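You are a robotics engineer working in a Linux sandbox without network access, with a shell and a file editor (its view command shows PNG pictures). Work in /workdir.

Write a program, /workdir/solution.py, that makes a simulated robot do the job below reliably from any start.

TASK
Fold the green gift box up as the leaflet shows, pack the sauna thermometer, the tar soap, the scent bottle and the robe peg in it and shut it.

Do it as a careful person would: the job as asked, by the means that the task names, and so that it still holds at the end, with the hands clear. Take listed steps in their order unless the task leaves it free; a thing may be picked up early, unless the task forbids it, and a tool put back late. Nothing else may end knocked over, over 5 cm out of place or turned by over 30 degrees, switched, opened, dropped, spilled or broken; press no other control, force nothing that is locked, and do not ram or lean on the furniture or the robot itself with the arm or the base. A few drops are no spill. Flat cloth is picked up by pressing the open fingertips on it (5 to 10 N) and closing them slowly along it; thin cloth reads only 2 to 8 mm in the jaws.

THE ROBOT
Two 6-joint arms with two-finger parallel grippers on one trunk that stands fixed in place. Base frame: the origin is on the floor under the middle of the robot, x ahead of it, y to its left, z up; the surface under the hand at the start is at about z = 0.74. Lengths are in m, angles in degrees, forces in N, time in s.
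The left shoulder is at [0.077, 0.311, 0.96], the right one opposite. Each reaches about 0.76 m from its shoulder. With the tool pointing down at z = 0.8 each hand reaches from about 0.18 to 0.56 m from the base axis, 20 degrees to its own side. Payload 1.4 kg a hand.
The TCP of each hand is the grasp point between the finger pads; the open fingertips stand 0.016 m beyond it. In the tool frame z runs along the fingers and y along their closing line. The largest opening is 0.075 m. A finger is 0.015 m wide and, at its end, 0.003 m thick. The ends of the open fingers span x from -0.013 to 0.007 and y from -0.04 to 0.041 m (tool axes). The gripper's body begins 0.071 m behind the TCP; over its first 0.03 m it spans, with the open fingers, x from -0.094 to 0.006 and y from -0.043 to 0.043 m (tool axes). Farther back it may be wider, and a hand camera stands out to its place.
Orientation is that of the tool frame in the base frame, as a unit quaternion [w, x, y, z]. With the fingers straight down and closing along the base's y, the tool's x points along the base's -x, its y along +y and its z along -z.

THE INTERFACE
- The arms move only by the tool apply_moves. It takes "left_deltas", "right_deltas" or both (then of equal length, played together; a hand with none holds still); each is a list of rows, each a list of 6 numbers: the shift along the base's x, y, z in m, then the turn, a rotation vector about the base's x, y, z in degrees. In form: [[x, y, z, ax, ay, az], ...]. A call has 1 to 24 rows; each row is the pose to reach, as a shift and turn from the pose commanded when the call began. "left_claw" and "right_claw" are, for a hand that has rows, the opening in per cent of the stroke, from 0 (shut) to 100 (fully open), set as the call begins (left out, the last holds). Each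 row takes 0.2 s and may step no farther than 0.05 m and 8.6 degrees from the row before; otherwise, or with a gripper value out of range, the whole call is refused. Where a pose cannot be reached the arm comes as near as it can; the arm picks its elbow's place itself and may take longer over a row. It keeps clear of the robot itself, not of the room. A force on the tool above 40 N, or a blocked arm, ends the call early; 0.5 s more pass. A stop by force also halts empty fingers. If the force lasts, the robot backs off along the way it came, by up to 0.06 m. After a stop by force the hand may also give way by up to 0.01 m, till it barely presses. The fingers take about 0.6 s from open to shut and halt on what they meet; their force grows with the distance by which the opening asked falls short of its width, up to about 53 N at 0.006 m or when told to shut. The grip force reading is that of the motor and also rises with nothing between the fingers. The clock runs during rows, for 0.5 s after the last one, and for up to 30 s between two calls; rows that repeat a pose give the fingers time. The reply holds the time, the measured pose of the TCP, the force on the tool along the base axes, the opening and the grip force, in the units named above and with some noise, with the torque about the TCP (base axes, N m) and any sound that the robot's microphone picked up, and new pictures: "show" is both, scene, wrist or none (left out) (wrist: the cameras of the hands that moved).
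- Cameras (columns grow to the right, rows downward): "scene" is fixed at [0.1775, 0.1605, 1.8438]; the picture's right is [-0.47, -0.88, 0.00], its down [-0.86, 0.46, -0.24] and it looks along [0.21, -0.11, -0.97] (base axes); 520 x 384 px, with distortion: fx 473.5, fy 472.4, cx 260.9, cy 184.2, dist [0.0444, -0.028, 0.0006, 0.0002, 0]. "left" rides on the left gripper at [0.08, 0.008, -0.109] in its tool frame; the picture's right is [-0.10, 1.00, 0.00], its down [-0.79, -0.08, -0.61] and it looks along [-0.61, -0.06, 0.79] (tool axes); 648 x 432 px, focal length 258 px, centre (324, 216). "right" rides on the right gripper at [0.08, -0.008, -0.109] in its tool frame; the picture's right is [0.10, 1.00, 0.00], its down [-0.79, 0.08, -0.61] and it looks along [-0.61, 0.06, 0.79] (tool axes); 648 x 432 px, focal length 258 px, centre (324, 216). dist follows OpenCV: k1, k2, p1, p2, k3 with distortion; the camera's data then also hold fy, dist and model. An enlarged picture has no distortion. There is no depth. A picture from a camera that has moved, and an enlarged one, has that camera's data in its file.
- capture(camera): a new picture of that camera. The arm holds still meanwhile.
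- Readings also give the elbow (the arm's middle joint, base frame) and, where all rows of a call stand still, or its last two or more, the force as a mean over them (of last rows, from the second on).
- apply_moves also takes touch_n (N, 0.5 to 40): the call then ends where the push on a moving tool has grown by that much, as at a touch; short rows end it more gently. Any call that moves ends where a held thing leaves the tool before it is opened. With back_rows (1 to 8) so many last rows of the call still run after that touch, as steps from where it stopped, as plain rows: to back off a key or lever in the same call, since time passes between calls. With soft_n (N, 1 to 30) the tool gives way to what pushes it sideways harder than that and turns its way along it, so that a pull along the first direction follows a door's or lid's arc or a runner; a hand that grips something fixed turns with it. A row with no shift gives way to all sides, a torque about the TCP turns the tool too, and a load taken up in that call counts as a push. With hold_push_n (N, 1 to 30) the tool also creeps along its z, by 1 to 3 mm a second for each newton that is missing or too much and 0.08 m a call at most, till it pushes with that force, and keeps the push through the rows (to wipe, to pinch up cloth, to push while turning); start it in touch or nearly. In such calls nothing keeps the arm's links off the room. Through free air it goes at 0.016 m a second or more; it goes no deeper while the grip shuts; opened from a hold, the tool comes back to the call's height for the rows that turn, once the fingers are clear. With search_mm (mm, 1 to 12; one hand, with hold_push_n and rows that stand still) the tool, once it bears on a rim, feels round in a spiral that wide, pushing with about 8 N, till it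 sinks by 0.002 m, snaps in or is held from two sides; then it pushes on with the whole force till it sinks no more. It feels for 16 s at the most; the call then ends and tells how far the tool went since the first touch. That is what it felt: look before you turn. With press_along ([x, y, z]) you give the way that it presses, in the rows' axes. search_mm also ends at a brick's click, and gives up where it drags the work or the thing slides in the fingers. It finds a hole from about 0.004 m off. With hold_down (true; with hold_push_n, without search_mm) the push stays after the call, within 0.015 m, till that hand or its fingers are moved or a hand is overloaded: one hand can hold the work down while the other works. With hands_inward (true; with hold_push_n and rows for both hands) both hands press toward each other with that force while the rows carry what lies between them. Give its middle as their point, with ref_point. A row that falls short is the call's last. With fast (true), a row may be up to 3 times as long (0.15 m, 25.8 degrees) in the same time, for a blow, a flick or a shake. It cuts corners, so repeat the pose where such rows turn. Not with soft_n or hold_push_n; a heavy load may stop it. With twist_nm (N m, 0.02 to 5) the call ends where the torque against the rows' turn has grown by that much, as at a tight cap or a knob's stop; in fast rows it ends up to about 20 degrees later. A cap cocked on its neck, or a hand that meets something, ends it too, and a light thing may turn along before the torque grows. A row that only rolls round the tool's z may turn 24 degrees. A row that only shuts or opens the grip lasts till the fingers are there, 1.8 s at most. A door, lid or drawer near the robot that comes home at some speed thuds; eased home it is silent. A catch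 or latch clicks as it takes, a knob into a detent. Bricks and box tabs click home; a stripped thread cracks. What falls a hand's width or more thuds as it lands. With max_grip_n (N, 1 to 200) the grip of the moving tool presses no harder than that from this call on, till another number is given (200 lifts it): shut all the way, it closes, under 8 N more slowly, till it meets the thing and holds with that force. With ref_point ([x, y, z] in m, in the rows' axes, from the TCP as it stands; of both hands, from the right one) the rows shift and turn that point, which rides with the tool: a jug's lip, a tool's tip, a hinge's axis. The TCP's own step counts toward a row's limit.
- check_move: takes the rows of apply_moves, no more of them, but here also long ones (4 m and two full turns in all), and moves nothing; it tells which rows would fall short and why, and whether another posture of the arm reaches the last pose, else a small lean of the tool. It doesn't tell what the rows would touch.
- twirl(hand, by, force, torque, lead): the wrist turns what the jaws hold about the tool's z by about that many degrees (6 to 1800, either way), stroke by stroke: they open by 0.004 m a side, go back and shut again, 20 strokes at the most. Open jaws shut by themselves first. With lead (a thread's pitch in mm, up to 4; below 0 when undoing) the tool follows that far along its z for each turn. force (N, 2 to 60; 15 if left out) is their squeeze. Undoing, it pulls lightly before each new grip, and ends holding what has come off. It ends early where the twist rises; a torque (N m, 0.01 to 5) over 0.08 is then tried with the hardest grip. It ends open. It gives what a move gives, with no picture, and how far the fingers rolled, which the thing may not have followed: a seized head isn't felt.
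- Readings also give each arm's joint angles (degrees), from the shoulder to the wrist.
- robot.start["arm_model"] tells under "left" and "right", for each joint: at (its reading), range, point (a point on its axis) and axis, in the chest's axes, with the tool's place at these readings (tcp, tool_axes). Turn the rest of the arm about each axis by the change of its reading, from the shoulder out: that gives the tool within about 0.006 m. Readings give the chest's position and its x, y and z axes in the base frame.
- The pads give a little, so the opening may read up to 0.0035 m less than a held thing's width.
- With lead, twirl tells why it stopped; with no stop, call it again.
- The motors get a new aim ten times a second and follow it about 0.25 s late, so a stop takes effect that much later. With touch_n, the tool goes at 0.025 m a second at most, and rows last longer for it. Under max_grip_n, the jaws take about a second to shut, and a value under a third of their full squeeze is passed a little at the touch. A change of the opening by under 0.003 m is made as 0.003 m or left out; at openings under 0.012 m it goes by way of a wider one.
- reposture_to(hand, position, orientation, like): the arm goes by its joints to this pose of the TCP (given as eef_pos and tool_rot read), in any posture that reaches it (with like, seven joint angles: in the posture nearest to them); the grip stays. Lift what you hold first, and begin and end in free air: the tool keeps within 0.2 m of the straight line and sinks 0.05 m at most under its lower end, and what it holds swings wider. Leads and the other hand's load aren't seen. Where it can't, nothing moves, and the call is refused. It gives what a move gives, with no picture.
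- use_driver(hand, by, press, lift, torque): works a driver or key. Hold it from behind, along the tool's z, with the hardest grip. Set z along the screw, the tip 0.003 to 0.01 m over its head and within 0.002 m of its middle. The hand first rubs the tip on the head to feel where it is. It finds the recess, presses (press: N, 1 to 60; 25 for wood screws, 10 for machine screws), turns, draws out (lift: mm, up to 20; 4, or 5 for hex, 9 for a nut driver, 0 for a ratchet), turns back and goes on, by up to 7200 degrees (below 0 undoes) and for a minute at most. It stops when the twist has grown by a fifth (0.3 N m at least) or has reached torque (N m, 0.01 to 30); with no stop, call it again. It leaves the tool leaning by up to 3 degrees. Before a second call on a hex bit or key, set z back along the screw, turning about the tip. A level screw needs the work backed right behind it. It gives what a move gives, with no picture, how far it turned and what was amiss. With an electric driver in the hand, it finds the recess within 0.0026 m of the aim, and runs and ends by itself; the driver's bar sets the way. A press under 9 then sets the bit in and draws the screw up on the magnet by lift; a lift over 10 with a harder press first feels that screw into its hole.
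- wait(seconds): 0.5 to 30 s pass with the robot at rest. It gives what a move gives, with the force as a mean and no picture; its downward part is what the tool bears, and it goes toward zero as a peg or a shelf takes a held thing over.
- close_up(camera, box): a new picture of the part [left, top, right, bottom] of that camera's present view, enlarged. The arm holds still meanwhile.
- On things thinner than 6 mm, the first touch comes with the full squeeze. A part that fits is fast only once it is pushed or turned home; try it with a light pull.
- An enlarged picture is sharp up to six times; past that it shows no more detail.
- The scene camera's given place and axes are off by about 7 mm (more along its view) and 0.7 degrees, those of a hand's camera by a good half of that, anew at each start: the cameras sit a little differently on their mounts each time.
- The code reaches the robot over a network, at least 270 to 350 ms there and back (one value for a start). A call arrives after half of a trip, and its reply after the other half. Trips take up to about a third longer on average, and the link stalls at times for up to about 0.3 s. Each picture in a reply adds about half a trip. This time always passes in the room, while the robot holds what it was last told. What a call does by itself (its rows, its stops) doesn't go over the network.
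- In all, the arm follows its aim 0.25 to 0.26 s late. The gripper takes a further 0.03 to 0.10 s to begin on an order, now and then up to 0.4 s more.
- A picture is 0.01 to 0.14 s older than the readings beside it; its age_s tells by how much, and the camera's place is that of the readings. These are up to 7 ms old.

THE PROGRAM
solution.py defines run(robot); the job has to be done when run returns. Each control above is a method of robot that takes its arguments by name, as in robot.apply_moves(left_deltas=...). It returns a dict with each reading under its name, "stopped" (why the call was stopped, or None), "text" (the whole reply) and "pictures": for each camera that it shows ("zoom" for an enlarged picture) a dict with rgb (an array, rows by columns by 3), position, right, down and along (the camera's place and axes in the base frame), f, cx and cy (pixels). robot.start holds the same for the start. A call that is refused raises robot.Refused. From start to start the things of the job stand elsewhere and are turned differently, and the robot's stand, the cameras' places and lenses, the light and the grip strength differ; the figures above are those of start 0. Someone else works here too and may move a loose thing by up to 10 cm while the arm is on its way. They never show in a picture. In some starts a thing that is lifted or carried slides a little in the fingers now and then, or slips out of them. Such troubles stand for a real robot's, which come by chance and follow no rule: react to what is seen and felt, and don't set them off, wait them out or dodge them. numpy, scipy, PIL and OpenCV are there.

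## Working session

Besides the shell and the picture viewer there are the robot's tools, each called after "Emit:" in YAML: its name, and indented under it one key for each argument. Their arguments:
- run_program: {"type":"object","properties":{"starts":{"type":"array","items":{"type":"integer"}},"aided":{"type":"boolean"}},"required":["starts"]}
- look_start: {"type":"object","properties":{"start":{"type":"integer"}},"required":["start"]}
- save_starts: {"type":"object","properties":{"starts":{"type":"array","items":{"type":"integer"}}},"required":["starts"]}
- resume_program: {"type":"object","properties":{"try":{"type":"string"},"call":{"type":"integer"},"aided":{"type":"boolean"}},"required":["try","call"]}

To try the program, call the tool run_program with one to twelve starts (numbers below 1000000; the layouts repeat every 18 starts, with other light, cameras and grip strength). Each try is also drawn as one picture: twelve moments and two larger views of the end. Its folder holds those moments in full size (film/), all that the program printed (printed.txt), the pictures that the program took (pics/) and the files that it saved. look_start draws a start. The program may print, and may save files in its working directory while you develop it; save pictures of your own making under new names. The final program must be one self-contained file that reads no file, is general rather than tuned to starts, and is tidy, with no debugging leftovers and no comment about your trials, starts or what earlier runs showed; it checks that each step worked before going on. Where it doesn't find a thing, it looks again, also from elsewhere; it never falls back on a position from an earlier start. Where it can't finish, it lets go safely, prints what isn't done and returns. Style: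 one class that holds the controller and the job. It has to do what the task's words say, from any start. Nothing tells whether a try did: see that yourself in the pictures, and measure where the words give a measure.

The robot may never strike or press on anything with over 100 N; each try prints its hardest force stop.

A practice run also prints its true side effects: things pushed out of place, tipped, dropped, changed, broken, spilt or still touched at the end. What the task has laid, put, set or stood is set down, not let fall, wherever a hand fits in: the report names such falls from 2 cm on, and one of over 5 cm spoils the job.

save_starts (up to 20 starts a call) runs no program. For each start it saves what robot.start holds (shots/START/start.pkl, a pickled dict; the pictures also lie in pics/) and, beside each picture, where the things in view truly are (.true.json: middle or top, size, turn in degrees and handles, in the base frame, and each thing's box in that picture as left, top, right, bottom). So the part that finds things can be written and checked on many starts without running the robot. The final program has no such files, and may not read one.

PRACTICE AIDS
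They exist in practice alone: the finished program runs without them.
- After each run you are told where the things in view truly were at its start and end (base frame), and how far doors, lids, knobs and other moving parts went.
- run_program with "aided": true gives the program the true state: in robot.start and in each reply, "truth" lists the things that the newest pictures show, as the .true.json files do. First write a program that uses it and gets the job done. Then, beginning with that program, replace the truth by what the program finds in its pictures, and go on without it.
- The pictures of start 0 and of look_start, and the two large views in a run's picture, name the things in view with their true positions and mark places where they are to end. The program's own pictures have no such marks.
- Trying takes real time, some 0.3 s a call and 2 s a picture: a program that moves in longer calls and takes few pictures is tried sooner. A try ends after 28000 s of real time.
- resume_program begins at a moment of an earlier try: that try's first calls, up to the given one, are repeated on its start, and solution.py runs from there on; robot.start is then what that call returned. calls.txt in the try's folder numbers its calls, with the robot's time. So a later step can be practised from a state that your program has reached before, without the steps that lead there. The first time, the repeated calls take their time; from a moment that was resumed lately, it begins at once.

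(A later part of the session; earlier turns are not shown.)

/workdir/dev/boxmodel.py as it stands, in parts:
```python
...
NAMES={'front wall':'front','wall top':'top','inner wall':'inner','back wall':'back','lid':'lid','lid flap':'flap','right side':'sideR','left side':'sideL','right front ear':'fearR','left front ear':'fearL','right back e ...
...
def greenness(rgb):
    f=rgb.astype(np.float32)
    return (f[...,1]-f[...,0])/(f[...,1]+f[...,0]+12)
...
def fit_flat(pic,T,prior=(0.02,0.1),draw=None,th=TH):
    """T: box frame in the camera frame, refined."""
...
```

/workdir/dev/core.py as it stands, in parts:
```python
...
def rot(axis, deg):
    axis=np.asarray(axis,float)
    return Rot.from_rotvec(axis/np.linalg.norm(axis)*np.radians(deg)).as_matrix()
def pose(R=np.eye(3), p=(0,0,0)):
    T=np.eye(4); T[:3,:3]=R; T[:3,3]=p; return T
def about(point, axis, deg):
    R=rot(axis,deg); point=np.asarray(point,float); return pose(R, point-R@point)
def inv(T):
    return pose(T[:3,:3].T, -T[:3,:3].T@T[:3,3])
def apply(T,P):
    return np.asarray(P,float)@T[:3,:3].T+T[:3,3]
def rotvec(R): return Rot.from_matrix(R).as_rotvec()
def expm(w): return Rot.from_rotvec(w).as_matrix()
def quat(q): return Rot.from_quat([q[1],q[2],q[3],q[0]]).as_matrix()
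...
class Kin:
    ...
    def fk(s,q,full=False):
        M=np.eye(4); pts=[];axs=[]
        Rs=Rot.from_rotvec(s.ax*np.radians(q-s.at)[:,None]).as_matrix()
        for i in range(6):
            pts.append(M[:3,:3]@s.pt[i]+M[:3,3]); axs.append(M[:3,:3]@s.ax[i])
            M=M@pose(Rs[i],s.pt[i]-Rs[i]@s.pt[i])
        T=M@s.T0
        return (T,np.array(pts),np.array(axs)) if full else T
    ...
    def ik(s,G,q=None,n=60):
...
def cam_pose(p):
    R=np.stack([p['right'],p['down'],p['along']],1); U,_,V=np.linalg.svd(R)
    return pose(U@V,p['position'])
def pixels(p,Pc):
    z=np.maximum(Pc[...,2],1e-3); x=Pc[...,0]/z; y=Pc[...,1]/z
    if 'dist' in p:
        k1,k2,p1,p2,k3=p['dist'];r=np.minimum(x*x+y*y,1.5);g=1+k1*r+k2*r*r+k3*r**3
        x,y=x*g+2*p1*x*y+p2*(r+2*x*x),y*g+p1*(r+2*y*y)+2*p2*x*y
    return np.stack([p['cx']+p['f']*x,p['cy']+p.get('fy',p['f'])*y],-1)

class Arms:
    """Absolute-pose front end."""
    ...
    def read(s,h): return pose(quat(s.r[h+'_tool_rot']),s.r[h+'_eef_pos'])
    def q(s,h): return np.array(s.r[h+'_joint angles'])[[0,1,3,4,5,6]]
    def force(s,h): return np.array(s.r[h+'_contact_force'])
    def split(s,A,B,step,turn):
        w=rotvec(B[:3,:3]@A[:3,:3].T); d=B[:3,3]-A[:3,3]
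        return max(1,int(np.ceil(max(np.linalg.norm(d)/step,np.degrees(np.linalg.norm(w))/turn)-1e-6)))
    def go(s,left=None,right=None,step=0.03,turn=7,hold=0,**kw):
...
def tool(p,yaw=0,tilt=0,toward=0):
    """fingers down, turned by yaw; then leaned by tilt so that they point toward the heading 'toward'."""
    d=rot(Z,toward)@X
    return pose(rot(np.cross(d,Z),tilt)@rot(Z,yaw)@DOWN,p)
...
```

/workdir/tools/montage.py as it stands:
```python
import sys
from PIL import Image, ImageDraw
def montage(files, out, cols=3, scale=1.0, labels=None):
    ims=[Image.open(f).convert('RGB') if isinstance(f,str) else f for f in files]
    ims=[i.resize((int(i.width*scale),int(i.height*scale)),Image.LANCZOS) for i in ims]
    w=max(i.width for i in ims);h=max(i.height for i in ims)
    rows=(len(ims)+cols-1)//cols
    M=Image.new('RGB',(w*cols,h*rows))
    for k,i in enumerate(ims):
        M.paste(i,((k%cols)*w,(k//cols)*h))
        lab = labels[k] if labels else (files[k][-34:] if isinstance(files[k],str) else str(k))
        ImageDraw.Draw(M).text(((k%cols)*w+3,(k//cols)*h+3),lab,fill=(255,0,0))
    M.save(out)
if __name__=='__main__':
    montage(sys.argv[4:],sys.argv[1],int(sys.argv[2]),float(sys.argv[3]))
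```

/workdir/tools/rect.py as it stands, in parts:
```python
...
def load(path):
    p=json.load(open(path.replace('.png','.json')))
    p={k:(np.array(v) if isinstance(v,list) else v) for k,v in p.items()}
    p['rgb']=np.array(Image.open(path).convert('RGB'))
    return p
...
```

```bash
cd /workdir; cat > dev/cal3.py <<'EOF'
import sys,pickle; sys.path[:0]=['/workdir/dev','/workdir/tools']
from boxmodel import *
st,D=pickle.load(open(sys.argv[1],'rb'))
chest=np.eye(4); chest[2,3]=.96
for h in ('right','left'):
    K=Kin(st['arm_model'][h],chest); S=[d for d in D if d['h']==h][:10 if h=='right' else 14]
    for a,d in zip(S,S[1:]):
        qc=K.ik(d['cmd'],d['q'])[0]
        A,B=a['cmd'],d['cmd']; w=rotvec(B[:3,:3]@A[:3,:3].T)
        qb=K.ik(pose(expm(w*.85)@A[:3,:3],A[:3,3]*.15+B[:3,3]*.85),qc)[0]
        print(h,(d['q']-qc).round(2),(qc-qb).round(1))
EOF
python3 dev/cal3.py runs/005_start0/cal2.pkl
python3 - <<'EOF'
from PIL import Image
import sys; sys.path.insert(0,'/workdir/tools')
from montage import montage
c=[(1,(200,40,400,180)),(4,(250,70,450,210)),(12,(20,20,220,160)),(15,(20,30,220,170)),(10,(160,50,360,190)),(13,(140,50,340,190))]
montage([Image.open(f'/workdir/shots/{s}/pics/000_scene.png').crop(b) for s,b in c],'/workdir/view/a.png',3,3)
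EOF
```

```text
right [ 0.22  1.19 -0.75  0.65  0.31  0.5 ] [-1.5 -4.2  5.6 -7.2 -2.  -4. ]
right [-0.17 -0.6  -0.59  0.57 -0.37 -0.34] [ 2.6  1.5  0.7 -1.1 -0.   3.6]
right [ 0.02  1.05 -0.6  -0.34  0.22  0.47] [ -0.3  -2.6   1.    1.8  -0.1 -20.9]
right [-0.14 -0.71  0.38  0.26 -0.45 -0.37] [ 0.9  3.6 -2.8  0.5  4.3  6.5]
right [-0.17 -0.5   0.35 -0.34 -0.31 -0.23] [ 1.   0.5 -3.7  3.1  0.4  9.7]
right [ 0.22  0.9  -0.87 -0.11  0.43  0.49] [ -1.5  -0.1   2.2   1.1  -0.9 -14.2]
right [-0.34  0.67 -0.35 -0.21 -0.61 -0.59] [ 0.9 -0.4  1.   0.7  1.8  3.2]
right [ 0.31 -0.57 -0.87  0.73  0.55 -0.23] [-1.5  0.4  0.8 -2.3 -2.5  3.8]
right [-0.18 -1.2   1.17 -0.97  0.62 -0.45] [ 0.9  3.3 -6.2  3.9 -3.  12.1]
left [ 0.28  0.78 -0.42  0.51 -0.33 -0.34] [-0.6 -2.2  3.7 -2.5  1.   2.2]
left [ 0.18  0.66 -0.09 -0.51  0.19 -0.58] [-1.2 -0.6  2.   1.9 -0.5  8.8]
left [-0.14 -1.19  1.31 -0.55  0.4   0.45] [  0.4   8.8 -19.5  12.9  -2.9 -17.7]
left [ 0.2   0.65 -0.61  0.44 -0.54 -0.64] [-1.1 -3.   5.7 -1.   2.   4.9]
left [ 0.25 -0.99  0.41 -0.17  0.44 -0.33] [-1.1  1.1 -0.  -2.3 -3.2 15.4]
left [-0.15  0.96 -1.06  1.3  -0.47  0.58] [ 0.6 -4.   7.2 -8.1  3.9 -1.9]
left [-0.31 -0.73  0.48 -0.12  0.4   0.23] [ 1.3  1.2 -1.4  4.4 -1.2 -7.6]
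left [ 0.27 -1.01  0.75 -0.16  0.56  0.64] [ -0.4  12.8 -24.1  14.7  -2.  -10.6]
left [-0.25  0.91 -0.71  0.58 -0.62 -0.06] [ 3.4 -3.8  5.6 -3.5  5.8 -0.1]
left [ 0.39  0.03 -0.54  0.64  0.47 -0.39] [-0.7 -0.6  5.  -5.  -3.  14.9]
left [-0.2  -0.9   0.72 -0.1   0.48  0.36] [ 0.5  1.7 -5.2  4.1 -2.3 -1.8]
left [ 0.17  0.73 -0.66  0.34 -0.44  0.26] [-0.3 -0.9  3.  -4.7  4.5 -5.1]
left [ 0.2   0.77 -0.75  0.58  0.51 -0.5 ] [-4.4 -0.1  4.1 -3.1 -4.3  4.6]
```

View /workdir/view/a.png

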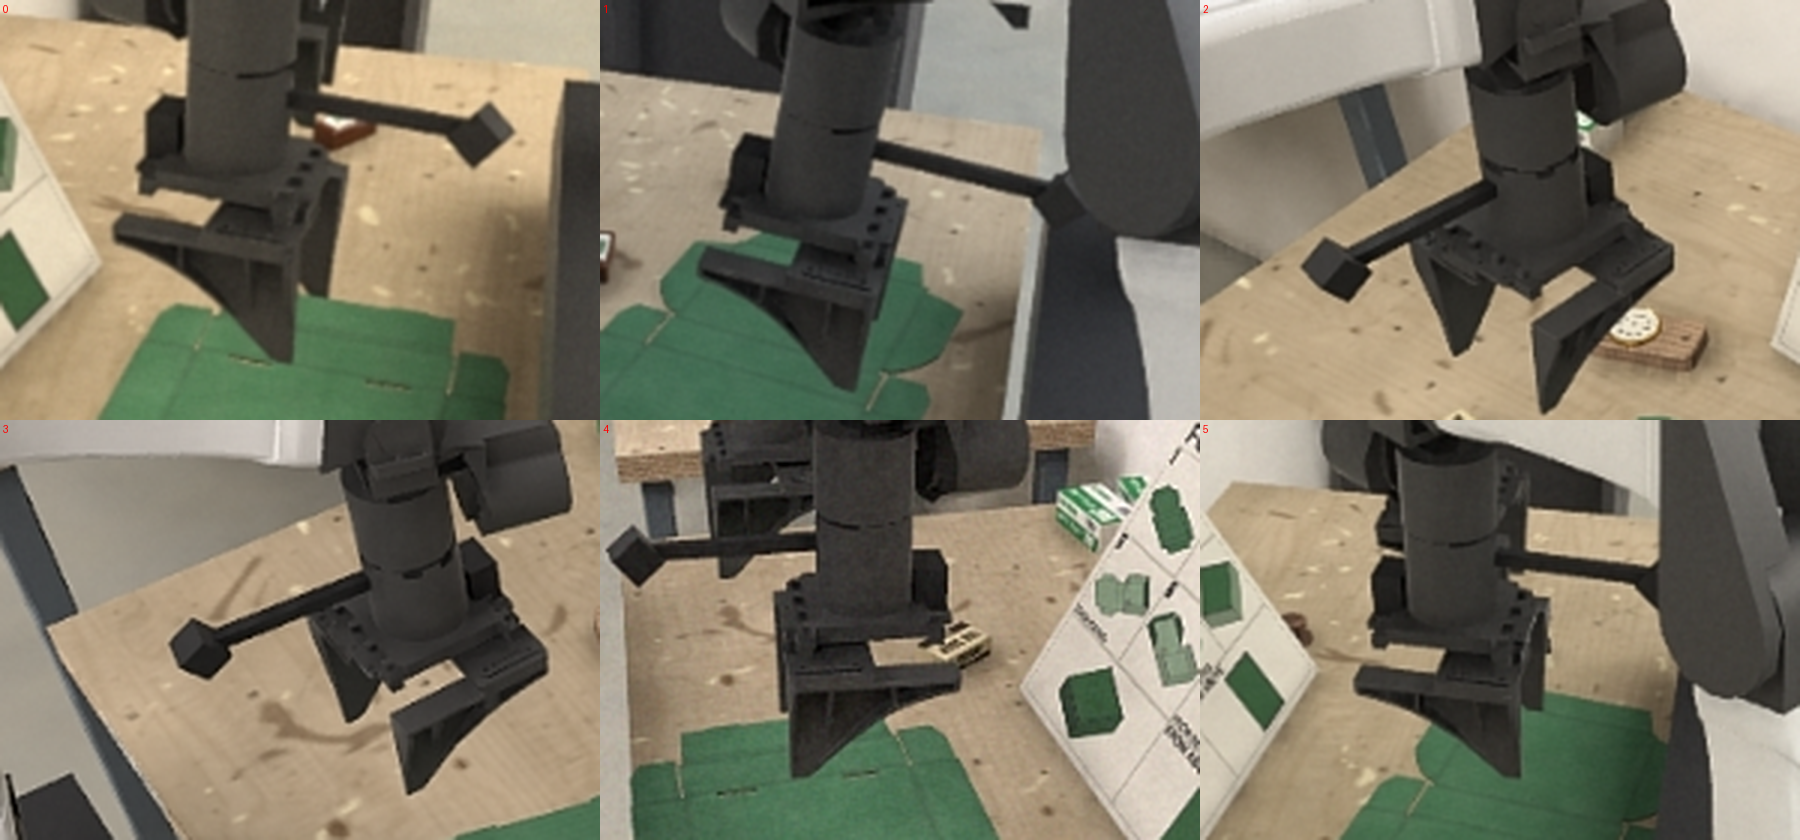

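```bash
cd /workdir; cat > solution.py <<'EOF'
import sys; sys.path.insert(0,'/workdir/dev')
from core import *
import pickle
def run(robot):
    A=Arms(robot); h='right'; K=A.kin[h]
    for base in (tool([.33,-.1,.81],40),tool([.5,.0,.81],30,20,30)):
        A.go(right=base,hold=3)
        q0=K.ik(base,A.q(h))[0]
        for amp,n in ((3,1),(-3,1),(3,6),(-3,6),(-2,1),(-1,1),(0,1),(-1,1),(-2,1),(0,1)):
            q=q0+amp*np.array([1,-1,1,1,1,1]); qa=K.ik(A.cmd[h],q0)[0]
            A.go(right=[K.fk(qa+(q-qa)*(k+1)/n) for k in range(n)],step=.05,turn=8.5)
            o=[]
            for w in (0,.5,2):
                if w: A.r.update(robot.wait(seconds=w))
                o.append((K.ik(A.read(h),A.q(h))[0]-q).round(2))
            print(amp,n,*o,A.force(h))
EOF
```

```text
(no output)
```

Emit:
run_program:
  starts: [0]

```text
start 0: the program ran to its end; ended at 115 s after 62 calls; force stops 0; side effects: none; picture: runs/006_start0/film.png
truly, at the start (base frame, m): green gift box middle [0.347, 0.009, 0.741], turned -166.0 degrees; sauna thermometer middle [0.52, 0.206, 0.752], turned 115.0 degrees; green gift box inside top [0.348, 0.008, 0.743], turned -166.0 degrees; tar soap middle [0.466, 0.365, 0.752], turned -55.0 degrees; scent bottle middle [0.255, -0.38, 0.752], turned -120.0 degrees; robe peg middle [0.385, -0.379, 0.755], turned 104.0 degrees; green gift box lid middle [0.396, -0.191, 0.741], turned to 0.0 degrees (shut 90.0, open 0.0); green gift box right lid wing middle [0.285, -0.222, 0.741], turned to 0.0 degrees (shut 90.0, open 0.0); green gift box back wall middle [0.372, -0.094, 0.741], turned to -0.0 degrees (shut 90.0, open 0.0); green gift box right back ear middle [0.25, -0.123, 0.741], turned to 0.0 degrees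 (shut 90.0, open 0.0); green gift box lid flap middle [0.419, -0.284, 0.741], turned to 0.0 degrees (shut 90.0, open 0.0); green gift box left lid wing middle [0.509, -0.167, 0.741], turned to 0.0 degrees (shut 90.0, open 0.0); green gift box left back ear middle [0.494, -0.063, 0.741], turned to 0.0 degrees (shut 90.0, open 0.0); green gift box right side middle [0.225, -0.021, 0.741], turned to 0.0 degrees (shut 90.0, open 0.0); green gift box left side middle [0.469, 0.039, 0.741], turned to 0.0 degrees (shut 90.0, open 0.0); green gift box front wall middle [0.322, 0.112, 0.741], turned to -0.0 degrees (shut 90.0, open 0.0)
truly, at the end (base frame, m): green gift box middle [0.347, 0.009, 0.741], turned -166.0 degrees; sauna thermometer middle [0.52, 0.206, 0.752], turned 115.0 degrees; green gift box inside top [0.348, 0.008, 0.743], turned -166.0 degrees; tar soap middle [0.466, 0.365, 0.752], turned -55.0 degrees; scent bottle middle [0.255, -0.38, 0.752], turned -120.0 degrees; robe peg middle [0.385, -0.379, 0.755], turned 104.0 degrees; green gift box left back ear middle [0.494, -0.063, 0.741], turned to 0.0 degrees (shut 90.0, open 0.0); green gift box left side middle [0.469, 0.039, 0.741], turned to 0.0 degrees (shut 90.0, open 0.0); green gift box back wall middle [0.372, -0.094, 0.741], turned to -0.0 degrees (shut 90.0, open 0.0); green gift box left lid wing middle [0.509, -0.167, 0.741], turned to 0.0 degrees (shut 90.0, open 0.0); green gift box left front ear middle [0.444, 0.143, 0.741], turned to -0.0 degrees (shut 90.0, open 0.0); leaflet middle [0.702, 0.061, 0.873], turned -97.0 degrees; green gift box lid middle [0.396, -0.191, 0.741], turned to 0.0 degrees (shut 90.0, open 0.0); green gift box front wall middle [0.322, 0.112, 0.741], turned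 to -0.0 degrees (shut 90.0, open 0.0); green gift box wall top middle [0.316, 0.139, 0.741], turned to -0.0 degrees (shut 90.0, open 0.0); green gift box inner wall middle [0.309, 0.165, 0.741], turned to -0.0 degrees (shut 90.0, open 0.0)
truly, parts that move: green gift box lid turns from 90 (shut) to 0 (open) degrees: 0 at the start, 0 to 0 on the way, 0 at the end; green gift box right lid wing turns from 90 (shut) to 0 (open) degrees: 0 at the start, 0 to 0 on the way, 0 at the end; green gift box back wall turns from 90 (shut) to 0 (open) degrees: -0 at the start, -0 to -0 on the way, -0 at the end; green gift box right back ear turns from 90 (shut) to 0 (open) degrees: 0 at the start, 0 to 0 on the way, 0 at the end; green gift box lid flap turns from 90 (shut) to 0 (open) degrees: 0 at the start, 0 to 0 on the way, 0 at the end; green gift box left lid wing turns from 90 (shut) to 0 (open) degrees: 0 at the start, 0 to 0 on the way, 0 at the end; green gift box left back ear turns from 90 (shut) to 0 (open) degrees: 0 at the start, 0 to 0 on the way, 0 at the end; green gift box right side turns from 90 (shut) to 0 (open) degrees: 0 at the start, 0 to 0 on the way, 0 at the end
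-0.68  0.4   0.28  0.43 -0.07] [-0.09 -0.66  0.32  0.34  0.43 -0.05] [-2.9 -1.8  1.4]
3 6 [-0.36  0.69 -0.27 -0.47 -0.52 -0.43] [-0.27  0.77 -0.41 -0.16 -0.49 -0.47] [-0.28  0.76 -0.39 -0.17 -0.49 -0.49] [ 2.4  0.7 -1.5]
-3 6 [ 0.32 -0.71  0.54  0.57  0.7   0.45] [ 0.3  -0.69  0.48  0.61  0.7   0.44] [ 0.3  -0.75  0.57  0.47  0.73  0.43] [-3.4 -1.4  0.6]
-2 1 [-0.29  0.23 -0.3  -0.34  0.03 -0.12] [-0.23  0.3  -0.35 -0.28 -0.11 -0.21] [-0.22  0.28 -0.32 -0.29 -0.11 -0.2 ] [2.1 1.7 0.1]
-1 1 [-0.2   0.74 -0.16 -0.56 -0.39 -0.32] [-0.18  0.71 -0.11 -0.58 -0.39 -0.31] [-0.17  0.66 -0.05 -0.59 -0.39 -0.4 ] [ 2.5  1.3 -0.6]
0 1 [-0.25  1.14 -0.69  0.08 -0.63 -0.49] [-0.23  1.15 -0.71  0.09 -0.64 -0.48] [-0.16  1.15 -0.73  0.14 -0.53 -0.55] [ 2.1  1.2 -0.6]
-1 1 [0.39 0.11 0.37 0.33 0.34 0.15] [0.37 0.12 0.36 0.34 0.34 0.13] [0.35 0.13 0.3  0.37 0.34 0.11] [-0.3 -0.2 -1.2]
-2 1 [ 0.17 -0.68  0.15  0.53  0.28  0.17] [ 0.15 -0.56 -0.02  0.47  0.31  0.15] [ 0.13 -0.54 -0.02  0.45  0.32  0.28] [-1.4 -0.8  0.1]
0 1 [-0.28  0.83 -0.22 -0.23 -0.35 -0.52] [-0.24  0.79 -0.16 -0.26 -0.35 -0.48] [-0.23  0.78 -0.14 -0.27 -0.35 -0.48] [ 3.1  1.6 -1.6]
3 1 [-0.4   1.39 -0.24 -0.47 -0.54 -0.32] [-0.37  1.47 -0.43 -0.11 -0.51 -0.29] [-0.36  1.5  -0.51 -0.05 -0.51 -0.27] [ 1.8  0.6 -1.6]
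-3 1 [ 0.24 -0.75  0.48  0.4   0.44  0.32] [ 0.06 -0.66  0.3   0.52  0.5   0.24] [ 0.03 -0.76  0.51  0.28  0.41  0.23] [-5.8 -4.  -0.1]
3 6 [-0.21  0.86 -0.13 -0.74 -0.38 -0.46] [-0.19  0.84 -0.05 -0.8  -0.37 -0.44] [-0.17  0.79  0.02 -0.82 -0.37 -0.43] [ 4.5  2.7 -0.8]
-3 6 [ 0.22 -0.73  0.02  0.82  0.3   0.21] [ 0.22 -0.78  0.17  0.64  0.46  0.3 ] [ 0.21 -0.72  0.07  0.67  0.46  0.29] [-4.3 -1.9  0.9]
-2 1 [-0.26  0.12 -0.65  0.17 -0.33 -0.46] [-0.2   0.24 -0.82  0.32 -0.36 -0.5 ] [-0.2   0.24 -0.82  0.32 -0.36 -0.5 ] [0.6 0.6 0.8]
-1 1 [-0.18  1.26 -0.96  0.47 -0.38 -0.44] [-0.15  1.27 -0.98  0.47 -0.37 -0.41] [-0.14  1.26 -0.98  0.48 -0.36 -0.4 ] [2.5 1.9 0. ]
0 1 [-0.31  0.98 -0.41 -0.42 -0.68 -0.43] [-0.31  0.8  -0.07 -0.48 -0.72 -0.43] [-0.3   0.77 -0.03 -0.49 -0.71 -0.42] [ 4.9  1.9 -1.1]
-1 1 [ 0.38 -0.26  0.62  0.16  0.15  0.14] [ 0.35 -0.22  0.47  0.27  0.14  0.11] [ 0.35 -0.07  0.15  0.46  0.27  0.2 ] [-3.7 -2.3 -0.1]
-2 1 [ 0.25 -0.79  0.3   0.68  0.55  0.64] [ 0.2  -0.74  0.15  0.72  0.38  0.38] [ 0.19 -0.72  0.14  0.72  0.37  0.36] [-3.  -1.8 -0.3]
0 1 [-0.26  1.23 -0.68 -0.22 -0.11 -0.34] [-0.22  1.21 -0.63 -0.24 -0.09 -0.3 ] [-0.2   1.17 -0.58 -0.25 -0.09 -0.28] [ 5.4  3.  -0.4]
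```

```bash
cd /workdir; cat runs/006*/printed.txt
```

```text
3 1 [-0.24  1.3  -0.59 -0.06 -0.28 -0.32] [-0.19  0.86 -0.53 -0.05 -0.28 -0.29] [-0.17  0.84 -0.5  -0.06 -0.28 -0.37] [ 1.7  1.9 -0.3]
-3 1 [-0.07 -0.52  0.19  0.55  0.38 -0.03] [-0.11 -0.68  0.4   0.28  0.43 -0.07] [-0.09 -0.66  0.32  0.34  0.43 -0.05] [-2.9 -1.8  1.4]
3 6 [-0.36  0.69 -0.27 -0.47 -0.52 -0.43] [-0.27  0.77 -0.41 -0.16 -0.49 -0.47] [-0.28  0.76 -0.39 -0.17 -0.49 -0.49] [ 2.4  0.7 -1.5]
-3 6 [ 0.32 -0.71  0.54  0.57  0.7   0.45] [ 0.3  -0.69  0.48  0.61  0.7   0.44] [ 0.3  -0.75  0.57  0.47  0.73  0.43] [-3.4 -1.4  0.6]
-2 1 [-0.29  0.23 -0.3  -0.34  0.03 -0.12] [-0.23  0.3  -0.35 -0.28 -0.11 -0.21] [-0.22  0.28 -0.32 -0.29 -0.11 -0.2 ] [2.1 1.7 0.1]
-1 1 [-0.2   0.74 -0.16 -0.56 -0.39 -0.32] [-0.18  0.71 -0.11 -0.58 -0.39 -0.31] [-0.17  0.66 -0.05 -0.59 -0.39 -0.4 ] [ 2.5  1.3 -0.6]
0 1 [-0.25  1.14 -0.69  0.08 -0.63 -0.49] [-0.23  1.15 -0.71  0.09 -0.64 -0.48] [-0.16  1.15 -0.73  0.14 -0.53 -0.55] [ 2.1  1.2 -0.6]
-1 1 [0.39 0.11 0.37 0.33 0.34 0.15] [0.37 0.12 0.36 0.34 0.34 0.13] [0.35 0.13 0.3  0.37 0.34 0.11] [-0.3 -0.2 -1.2]
-2 1 [ 0.17 -0.68  0.15  0.53  0.28  0.17] [ 0.15 -0.56 -0.02  0.47  0.31  0.15] [ 0.13 -0.54 -0.02  0.45  0.32  0.28] [-1.4 -0.8  0.1]
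0 1 [-0.28  0.83 -0.22 -0.23 -0.35 -0.52] [-0.24  0.79 -0.16 -0.26 -0.35 -0.48] [-0.23  0.78 -0.14 -0.27 -0.35 -0.48] [ 3.1  1.6 -1.6]
3 1 [-0.4   1.39 -0.24 -0.47 -0.54 -0.32] [-0.37  1.47 -0.43 -0.11 -0.51 -0.29] [-0.36  1.5  -0.51 -0.05 -0.51 -0.27] [ 1.8  0.6 -1.6]
-3 1 [ 0.24 -0.75  0.48  0.4   0.44  0.32] [ 0.06 -0.66  0.3   0.52  0.5   0.24] [ 0.03 -0.76  0.51  0.28  0.41  0.23] [-5.8 -4.  -0.1]
3 6 [-0.21  0.86 -0.13 -0.74 -0.38 -0.46] [-0.19  0.84 -0.05 -0.8  -0.37 -0.44] [-0.17  0.79  0.02 -0.82 -0.37 -0.43] [ 4.5  2.7 -0.8]
-3 6 [ 0.22 -0.73  0.02  0.82  0.3   0.21] [ 0.22 -0.78  0.17  0.64  0.46  0.3 ] [ 0.21 -0.72  0.07  0.67  0.46  0.29] [-4.3 -1.9  0.9]
-2 1 [-0.26  0.12 -0.65  0.17 -0.33 -0.46] [-0.2   0.24 -0.82  0.32 -0.36 -0.5 ] [-0.2   0.24 -0.82  0.32 -0.36 -0.5 ] [0.6 0.6 0.8]
-1 1 [-0.18  1.26 -0.96  0.47 -0.38 -0.44] [-0.15  1.27 -0.98  0.47 -0.37 -0.41] [-0.14  1.26 -0.98  0.48 -0.36 -0.4 ] [2.5 1.9 0. ]
0 1 [-0.31  0.98 -0.41 -0.42 -0.68 -0.43] [-0.31  0.8  -0.07 -0.48 -0.72 -0.43] [-0.3   0.77 -0.03 -0.49 -0.71 -0.42] [ 4.9  1.9 -1.1]
-1 1 [ 0.38 -0.26  0.62  0.16  0.15  0.14] [ 0.35 -0.22  0.47  0.27  0.14  0.11] [ 0.35 -0.07  0.15  0.46  0.27  0.2 ] [-3.7 -2.3 -0.1]
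-2 1 [ 0.25 -0.79  0.3   0.68  0.55  0.64] [ 0.2  -0.74  0.15  0.72  0.38  0.38] [ 0.19 -0.72  0.14  0.72  0.37  0.36] [-3.  -1.8 -0.3]
0 1 [-0.26  1.23 -0.68 -0.22 -0.11 -0.34] [-0.22  1.21 -0.63 -0.24 -0.09 -0.3 ] [-0.2   1.17 -0.58 -0.25 -0.09 -0.28] [ 5.4  3.  -0.4]
```

```bash
cd /workdir; cat >> dev/boxmodel.py <<'EOF'
def finger_tips(pic,white,guess):
    """apex pixel of each finger near the guessed pixels"""
    im=pic['rgb'].astype(np.float32)*(white[1]/white); k=pic['f']/257.6
    up=int(max(1,round(4/k)))
    im=cv2.resize(im,None,fx=up,fy=up,interpolation=cv2.INTER_CUBIC); k*=up
    im=cv2.GaussianBlur(im,(0,0),k*.25)
    g=im[...,1]; out=[]
    for u in guess*up:
        x0,y0=int(max(0,u[0]-24*k)),int(max(0,u[1]-24*k))
        w=im[y0:int(u[1]+34*k),x0:int(u[0]+24*k)]
        dark=(np.abs(greenness(w))<.09)&(w[...,1]<1.45*white[1]+12)
        dark=cv2.morphologyEx(dark.astype(np.uint8),cv2.MORPH_OPEN,np.ones((int(1.3*k),)*2,np.uint8))
        n,lab=cv2.connectedComponents(dark)
        ids=np.bincount(lab[-1],minlength=n); ids[0]=0
        ys,xs=np.nonzero(lab==ids.argmax())
        top=ys<ys.min()+2.5*k
        out.append([(x0+xs[top].mean()+.5)/up,(y0+ys.min())/up])
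    return np.array(out)
EOF
cat > dev/tips.py <<'EOF'
import sys,pickle; sys.path[:0]=['/workdir/dev','/workdir/tools']
from boxmodel import *
from montage import montage
from PIL import Image
ims=[];M={}
for h in ('left','right'):
    O=[];Cs=[]
    for s in range(18):
        st=pickle.load(open(f'/workdir/shots/{s}/start.pkl','rb')); p=st['pictures'][h]
        C=inv(pose(quat(st[h+'_tool_rot']),st[h+'_eef_pos']))@cam_pose(p); Cs.append(C)
        P=np.array([[.003,-.0385,.016],[.003,.0385,.016]])
        g=pixels(p,apply(inv(C),P))
        white=p['rgb'][350:420,240:400].reshape(-1,3).mean(0)
        t=finger_tips(p,white,g)
        d=np.c_[(t-[p['cx'],p['cy']])/p['f'],[1,1]]@C[:3,:3].T
        a=np.linalg.lstsq(np.c_[-d[0],d[1]],np.array([0,.077,0]),rcond=None)[0]
        O.append(C[:3,3]+(a[0]*d[0]+a[1]*d[1])/2)
        im=p['rgb'].copy()
        for u in t: im[int(u[1]),int(u[0])]=(255,0,0)
        ims.append(Image.fromarray(im[160:230,230:420]))
    O=np.array(O)*1000;print(O.round(1).T,O.mean(0),O.std(0))
    Cs=np.array(Cs); print(Cs[:,:3,3].mean(0),Rot.from_matrix(Cs[:,:3,:3]).mean().as_rotvec(degrees=True))
montage(ims,'/workdir/view/a.png',5,2)
EOF
python3 dev/tips.py
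```

```text
[[ 5.6 12.   4.4  3.9 11.8  6.1  1.   8.6 10.2  3.3  2.2  2.1  2.7  4.1 14.9 -2.3 10.9  5.1]
 [-2.7 -0.3  0.2  2.1  8.   3.6 -0.2  1.4 -0.1 -3.7  3.6  4.1  0.7 -2.7  5.2 -1.8 -1.3 -1.5]
 [19.2  9.7 14.8 14.   5.2 11.7 15.7 12.4  9.9 12.3  9.8 16.  15.3  9.5  2.3 15.   7.9 16. ]] [ 5.9233  0.8145 12.0451] [4.4102 3.037  4.1367]
[ 0.0801  0.0079 -0.1091] [-28.4346 -31.37    91.7433]
[[ 3.3  0.8  7.   1.2  8.2  3.6 12.8 -0.1 11.  17.5  9.8 -0.4 15.4  6.4 10.2  9.8  2.   3.2]
 [ 0.7  2.3  0.3 -1.5 -0.5  4.8 -5.7  0.8  3.4  2.   0.2 -6.5 -2.2 -6.7  2.7 -3.2  0.5  4. ]
 [12.9  7.4  9.9 18.1 13.6 13.6  9.4 11.4  6.4  2.5  6.2 20.7  0.1  4.6 12.1  9.  15.8 13.5]] [ 6.7622 -0.254  10.3909] [5.269  3.3635 5.1842]
[ 0.08   -0.0078 -0.1093] [-30.5651 -27.7386  81.0926]
```

View /workdir/view/a.png

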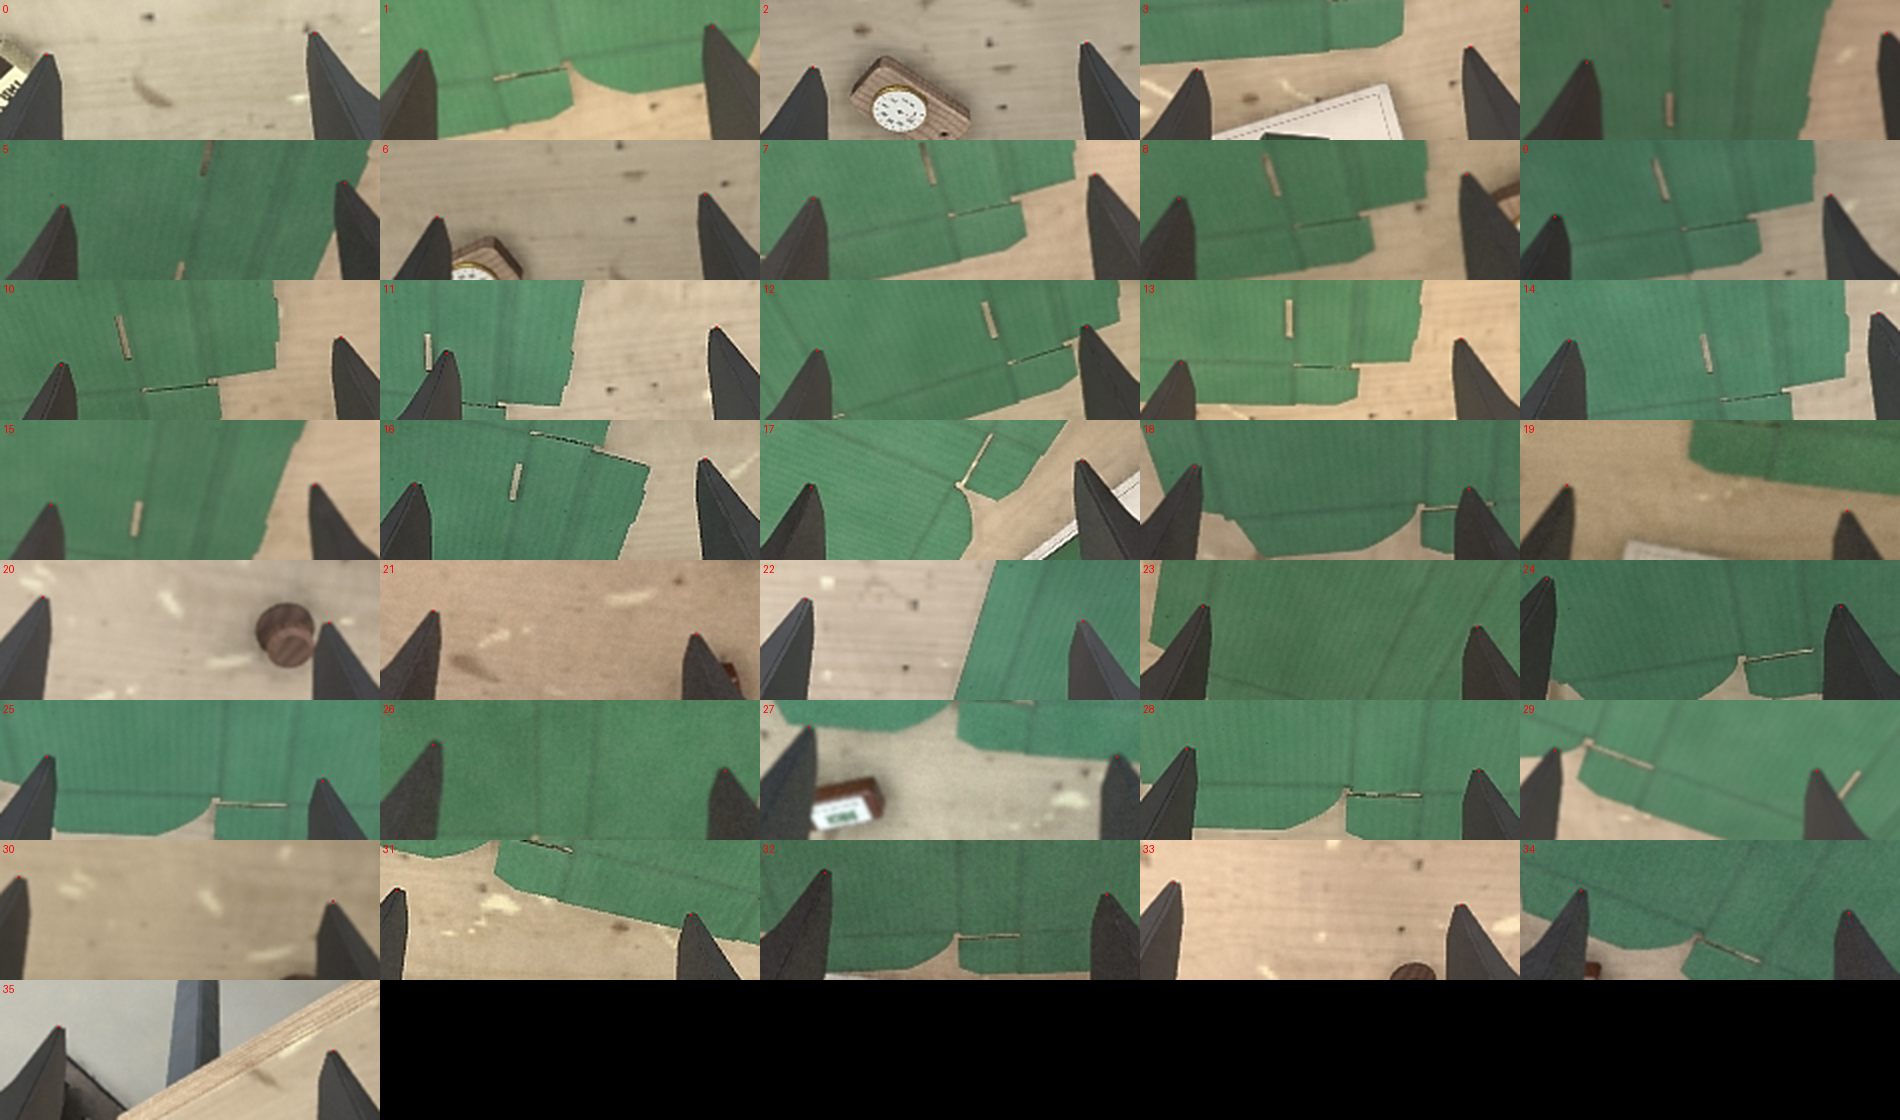

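```bash
cd /workdir; cat > dev/ctl.py <<'EOF'
from boxmodel import *
from scipy.optimize import least_squares
import pickle, os
TIP=pose(p=[0,0,.016])
MOUNT={'left':pose(expm(np.radians([-28.4346,-31.37,91.7433])),[.08,.008,-.1092]),'right':pose(expm(np.radians([-30.5651,-27.7386,81.0926])),[.08,-.008,-.1092])}
BAND=np.array([.25,.85,.45,.42,.45,.42]); BIAS=np.array([0,.15,0,0,0,0])
APEX=np.array([.0035,.0015,.0155])
class Hand:
    def __init__(s,name,model,chest):
        s.name=name; s.kin=Kin(model,chest); s.off=np.zeros(6); s.mount=MOUNT[name].copy(); s.lean=np.zeros(6)
        s.views=[]; s.tips=[]
    def update(s,r):
        n=s.name
        s.read=pose(quat(r[n+'_tool_rot']),r[n+'_eef_pos']); s.qr=np.array(r[n+'_joint angles'])[[0,1,3,4,5,6]]
        s.force=np.array(r[n+'_contact_force']); s.width=r[n+'_grip_width']
    def true(s,off=None,qr=None,read=None):
        qr=s.qr if qr is None else qr
        return s.kin.fk(qr+(s.off if off is None else off))@inv(s.kin.fk(qr))@(s.read if read is None else read)
    @property
    def tip(s): return s.true()@TIP
    def resync(s):
        s.cmd=s.read.copy(); s.q=s.qr+s.off; s.lean[:]=0
    @property
    def goal(s): return s.kin.fk(s.q)@TIP
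    def solve(s,T,q=None):
        q,e,er=s.kin.ik(T@inv(TIP),s.q if q is None else q)
        ok=e<.001 and er<.3 and ((q-s.off>s.kin.rng[:,0]+2)&(q-s.off<s.kin.rng[:,1]-2)).all()
        return q,ok
class Ctl:
    def __init__(s,robot,key=None):
        s.robot=robot; st=robot.start; s.truth={}; s.r=st
        if 'arm_model' not in st or key:
            st0=pickle.load(open(f'/workdir/shots/{key}/start.pkl','rb'))
        else: st0=st
        chest=pose(p=[0,0,.96])
        s.hands={h:Hand(h,st0['arm_model'][h],chest) for h in ('left','right')}
        s.L,s.R=s.hands['left'],s.hands['right']
        for h in s.hands.values():
            h.update(st); h.white=st0['pictures'][h.name]['rgb'][350:420,240:400].reshape(-1,3).mean(0)
        s.B=None
        if key is not None and os.path.exists(f'/workdir/dev/cal_{key}.pkl'):
            c=pickle.load(open(f'/workdir/dev/cal_{key}.pkl','rb')); s.B=c['B']
            for h in s.hands.values(): h.off,h.mount=c[h.name]
        for h in s.hands.values(): h.resync()
        s.note(st)
    def note(s,r):
        for t in r.get('truth',[]) or []:
            s.truth[t['name'].replace('green gift box ','')]=t
    def box(s):
        b=s.truth['green gift box']
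        return pose(rot(Z,b['yaw']),[b['centre'][0],b['centre'][1],0.74])
    def state(s):
        b=s.truth['green gift box']
        return f"box {b['centre']} {b['yaw']} tilt {b['tilt']} "+' '.join(f"{v}={s.truth[k]['now']:.0f}" for k,v in NAMES.items() if k in s.truth and abs(s.truth[k]['now'])>.5)
    def send(s,Q,ff=1,**kw):
        """Q: hand -> rows of true joint angles"""
        N=len(next(iter(Q.values()))); m=int(np.ceil(N/np.ceil(N/24)))
        for i in range(0,N,m):
            a=dict(kw)
            if i+m<N: a.pop('show',None)
            for h,qs in Q.items():
                rows=[]
                for q in qs[i:i+m]:
                    h.lean=np.clip(h.lean+(q-h.q)/.25,-1,1); h.q=q
                    T=h.kin.fk(q-h.off+ff*BAND*h.lean-BIAS)
                    rows.append(np.r_[T[:3,3]-h.cmd[:3,3],np.degrees(rotvec(T[:3,:3]@h.cmd[:3,:3].T))].tolist())
                a[h.name+'_deltas']=rows; h.cmd=T
            r=s.robot.apply_moves(**a); s.r=r; s.note(r)
            for h in s.hands.values(): h.update(r)
            extra=[l for l in r['text'].split('\n') if not l.startswith(('t:','left_','right_','chest','left joints','right joints'))]
            if extra: print('   TEXT',extra)
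            if r['stopped']:
                print('   STOPPED',r['stopped'])
                for h in Q: h.resync()
                break
        return r
    def go(s,left=None,right=None,step=0.03,turn=6,hold=0,joint=False,**kw):
        ways={s.hands[h]:(w if isinstance(w,list) else [w]) for h,w in (('left',left),('right',right)) if w is not None}
        Q={h:[] for h in ways}; q={h:h.q for h in ways}
        for i in range(max(len(w) for w in ways.values())):
            A={h:h.kin.fk(q[h])@TIP for h in ways}; B={h:w[min(i,len(w)-1)] for h,w in ways.items()}
            W={h:rotvec(B[h][:3,:3]@A[h][:3,:3].T) for h in ways}
            m=max(1,*[int(np.ceil(max(np.linalg.norm(B[h][:3,3]-A[h][:3,3])/step,np.degrees(np.linalg.norm(W[h]))/turn)-1e-2)) for h in ways])
            if joint:
                q1={h:h.solve(B[h],h.kin.at if joint=='home' else q[h]) for h in ways}
                for h in ways:
                    if not q1[h][1]: raise RuntimeError(f'unreachable {h.name} {q1[h][0]}')
                while True:
                    P={h:[q[h]+(q1[h][0]-q[h])*k/m for k in range(m+1)] for h in ways}
                    Ts=[[h.kin.fk(x) for x in P[h]] for h in ways]
                    if all(np.linalg.norm(a[:3,3]-b[:3,3])<step*1.05 and np.degrees(np.linalg.norm(rotvec(a[:3,:3].T@b[:3,:3])))<turn*1.05 for T in Ts for a,b in zip(T,T[1:])): break
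                    m+=1
                for h in ways: Q[h]+=P[h][1:]; q[h]=P[h][-1]
                continue
            for h in ways:
                for k in range(1,m+1):
                    T=pose(expm(W[h]*k/m)@A[h][:3,:3],A[h][:3,3]+(B[h][:3,3]-A[h][:3,3])*k/m)
                    q[h],ok=h.solve(T,q[h])
                    if not ok: raise RuntimeError(f'unreachable {h.name} {q[h]} {T[:3,3]}')
                    Q[h].append(q[h])
        for h in ways: Q[h]+=[Q[h][-1]]*hold
        return s.send(Q,**kw)
    def move(s,h,way,claw=None,**kw):
        if claw is not None: kw[h.name+'_claw']=claw
        return s.go(**{h.name:way},**kw)
    def snap(s,cam):
        r=s.robot.capture(camera=cam); s.note(r); p=r['pictures'][cam]
        if cam in s.hands: p['white']=s.hands[cam].white
        return p
    def zoom(s,P,half=45,cam='scene'):
        p=s.robot.start['pictures']['scene'] if not hasattr(s,'scene') else s.scene
        u=pixels(p,apply(inv(cam_pose(p)),P))
        u=np.clip(u,[half,half*.74],[520-half,384-half*.74])
        r=s.robot.close_up(camera=cam,box=[float(u[0]-half),float(u[1]-half*.738),float(u[0]+half),float(u[1]+half*.738)]); s.note(r)
        return r['pictures']['zoom']
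    def measure_tips(s,h):
        r=s.robot.close_up(camera=h.name,box=[216,130,432,274]); p=r['pictures']['zoom']
        E=inv(h.read)@cam_pose(p); sub=inv(MOUNT[h.name])@E; sub[:3,3]=0
        Rz=MOUNT[h.name][:3,:3].T@E[:3,:3]
        P=np.array([APEX*[1,-1,1]-[0,h.width/2,0],APEX+[0,h.width/2,0]])
        t=finger_tips(p,h.white,pixels(p,apply(inv(E),P)))
        d=np.c_[(t-[p['cx'],p['cy']])/p['f'],[1,1]]
        h.tips.append((h.width,d,Rz))
    def view(s,h):
        p=s.snap(h.name); C=h.true()@h.mount
        T,n,rms,cov=fit_flat(p,inv(C)@s.B)
        if n>60: h.views.append((h.qr,h.read,T,cov))
        return n,rms
    def calibrate(s):
        H=list(s.hands.values()); B0=s.B
        def res(x,raw=False):
            Bw=about(B0[:3,3],Z,x[24])@pose(p=[x[25]/1000,x[26]/1000,x[27]/1000])@B0; r=[]
            for i,h in enumerate(H):
                y=x[12*i:12*i+12]; M=MOUNT[h.name]@pose(expm(np.radians(y[9:12])),y[6:9]/1000)
                for qr,read,T,cov in h.views:
                    E=T@inv(Bw)@h.true(y[:6],qr,read)@M; e=np.r_[E[:3,3],rotvec(E[:3,:3])]
                    r.append(np.r_[(apply(E,[0,0,.15])-[0,0,.15])*1000,np.degrees(e[3:])] if raw else np.linalg.solve(np.linalg.cholesky(cov*.3+np.diag([.0006**2]*3+[.002**2]*3)),e))
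                if raw: continue
                for w,d,Rz in h.tips[:1]:
                    P=apply(inv(M),[APEX*[1,-1,1]-[0,w/2,0],APEX+[0,w/2,0]])
                    r.append((P[:,:2]/P[:,2:]-d[:,:2]).ravel()/.001)
                r+=[y[:6]/2.5,y[6:9]/4.5,y[9:12]/.45]
            return np.array(r) if raw else np.concatenate(r+[x[24:]/[20,50,50,1]])
        o=least_squares(res,np.zeros(28),loss='soft_l1'); x=o.x
        for i,h in enumerate(H):
            y=x[12*i:12*i+12]; h.q=h.q+y[:6]-h.off; h.off=y[:6]; h.mount=MOUNT[h.name]@pose(expm(np.radians(y[9:12])),y[6:9]/1000)
            print(h.name,y.round(2))
        s.B=about(B0[:3,3],Z,x[24])@pose(p=[x[25]/1000,x[26]/1000,x[27]/1000])@B0
        print('box shift',x[24:].round(2),'cost',round(o.cost,1),'mean res',np.abs(res(x,True)).mean(0).round(2))
EOF
cat > dev/x_cal.py <<'EOF'
import sys; sys.path.insert(0,'/workdir/dev')
from ctl import *
def calib(C,key):
    C.B=C.box(); c=C.B[:3,3]; rng=np.random.default_rng(1)
    C.go(left=tool([.33,.42,.95]),right=tool([.33,-.42,.95]),joint=True)
    for h,sg in ((C.R,-1),(C.L,1)):
        for w in (100,70,40):
            C.move(h,h.goal,claw=w,hold=3); C.measure_tips(h)
        C.move(h,tool(c+[0,0,.1],-sg*45),claw=0,joint=True)
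        for k in range(9):
            while True:
                T=tool(c+[rng.uniform(-.1,.14),rng.uniform(-.12,.12),rng.uniform(.04,.12)],yaw=-sg*45+rng.uniform(-90,90),tilt=rng.uniform(0,35),toward=-sg*60+rng.uniform(-180,180))
                q,ok=h.solve(T,h.kin.at); E=apply(T,[[-.1,0,-.15],[.1,0,-.12]])
                if ok and E[:,0].max()<c[0]+.2 and E[:,0].min()>.2 and np.abs(q[5])<105 and q[3]<82: break
            C.move(h,T,joint='home',hold=2)
            print(h.name,C.view(h),((h.tip[:3,3]-T[:3,3])*1000).round(1))
        C.move(h,tool([.33,sg*.42,.95]),joint='home')
    C.calibrate()
    pickle.dump({'B':C.B,'left':(C.L.off,C.L.mount),'right':(C.R.off,C.R.mount)},open(f'cal_{key}.pkl','wb'))
    pickle.dump({h.name:(h.views,h.tips) for h in (C.L,C.R)},open('views.pkl','wb'))
def run(robot):
    C=Ctl(robot); calib(C,0)
    for h,sg in ((C.R,-1),(C.L,1)):
        p=apply(C.B,[0,0,0])
        C.move(h,tool(p+[0,0,.03],-sg*45),joint='home')
        for z in (.01,.006,.003,0,-.005,-.01,-.02,-.03,.01):
            C.move(h,tool(p+[0,0,z],-sg*45),step=.003,hold=2)
            print(h.name,z,((h.tip[:3,3]-p)*1000).round(1),h.force)
        C.move(h,tool([.33,sg*.42,.95]),joint='home')
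EOF
cp dev/x_cal.py solution.py
```

```text
(no output)
```

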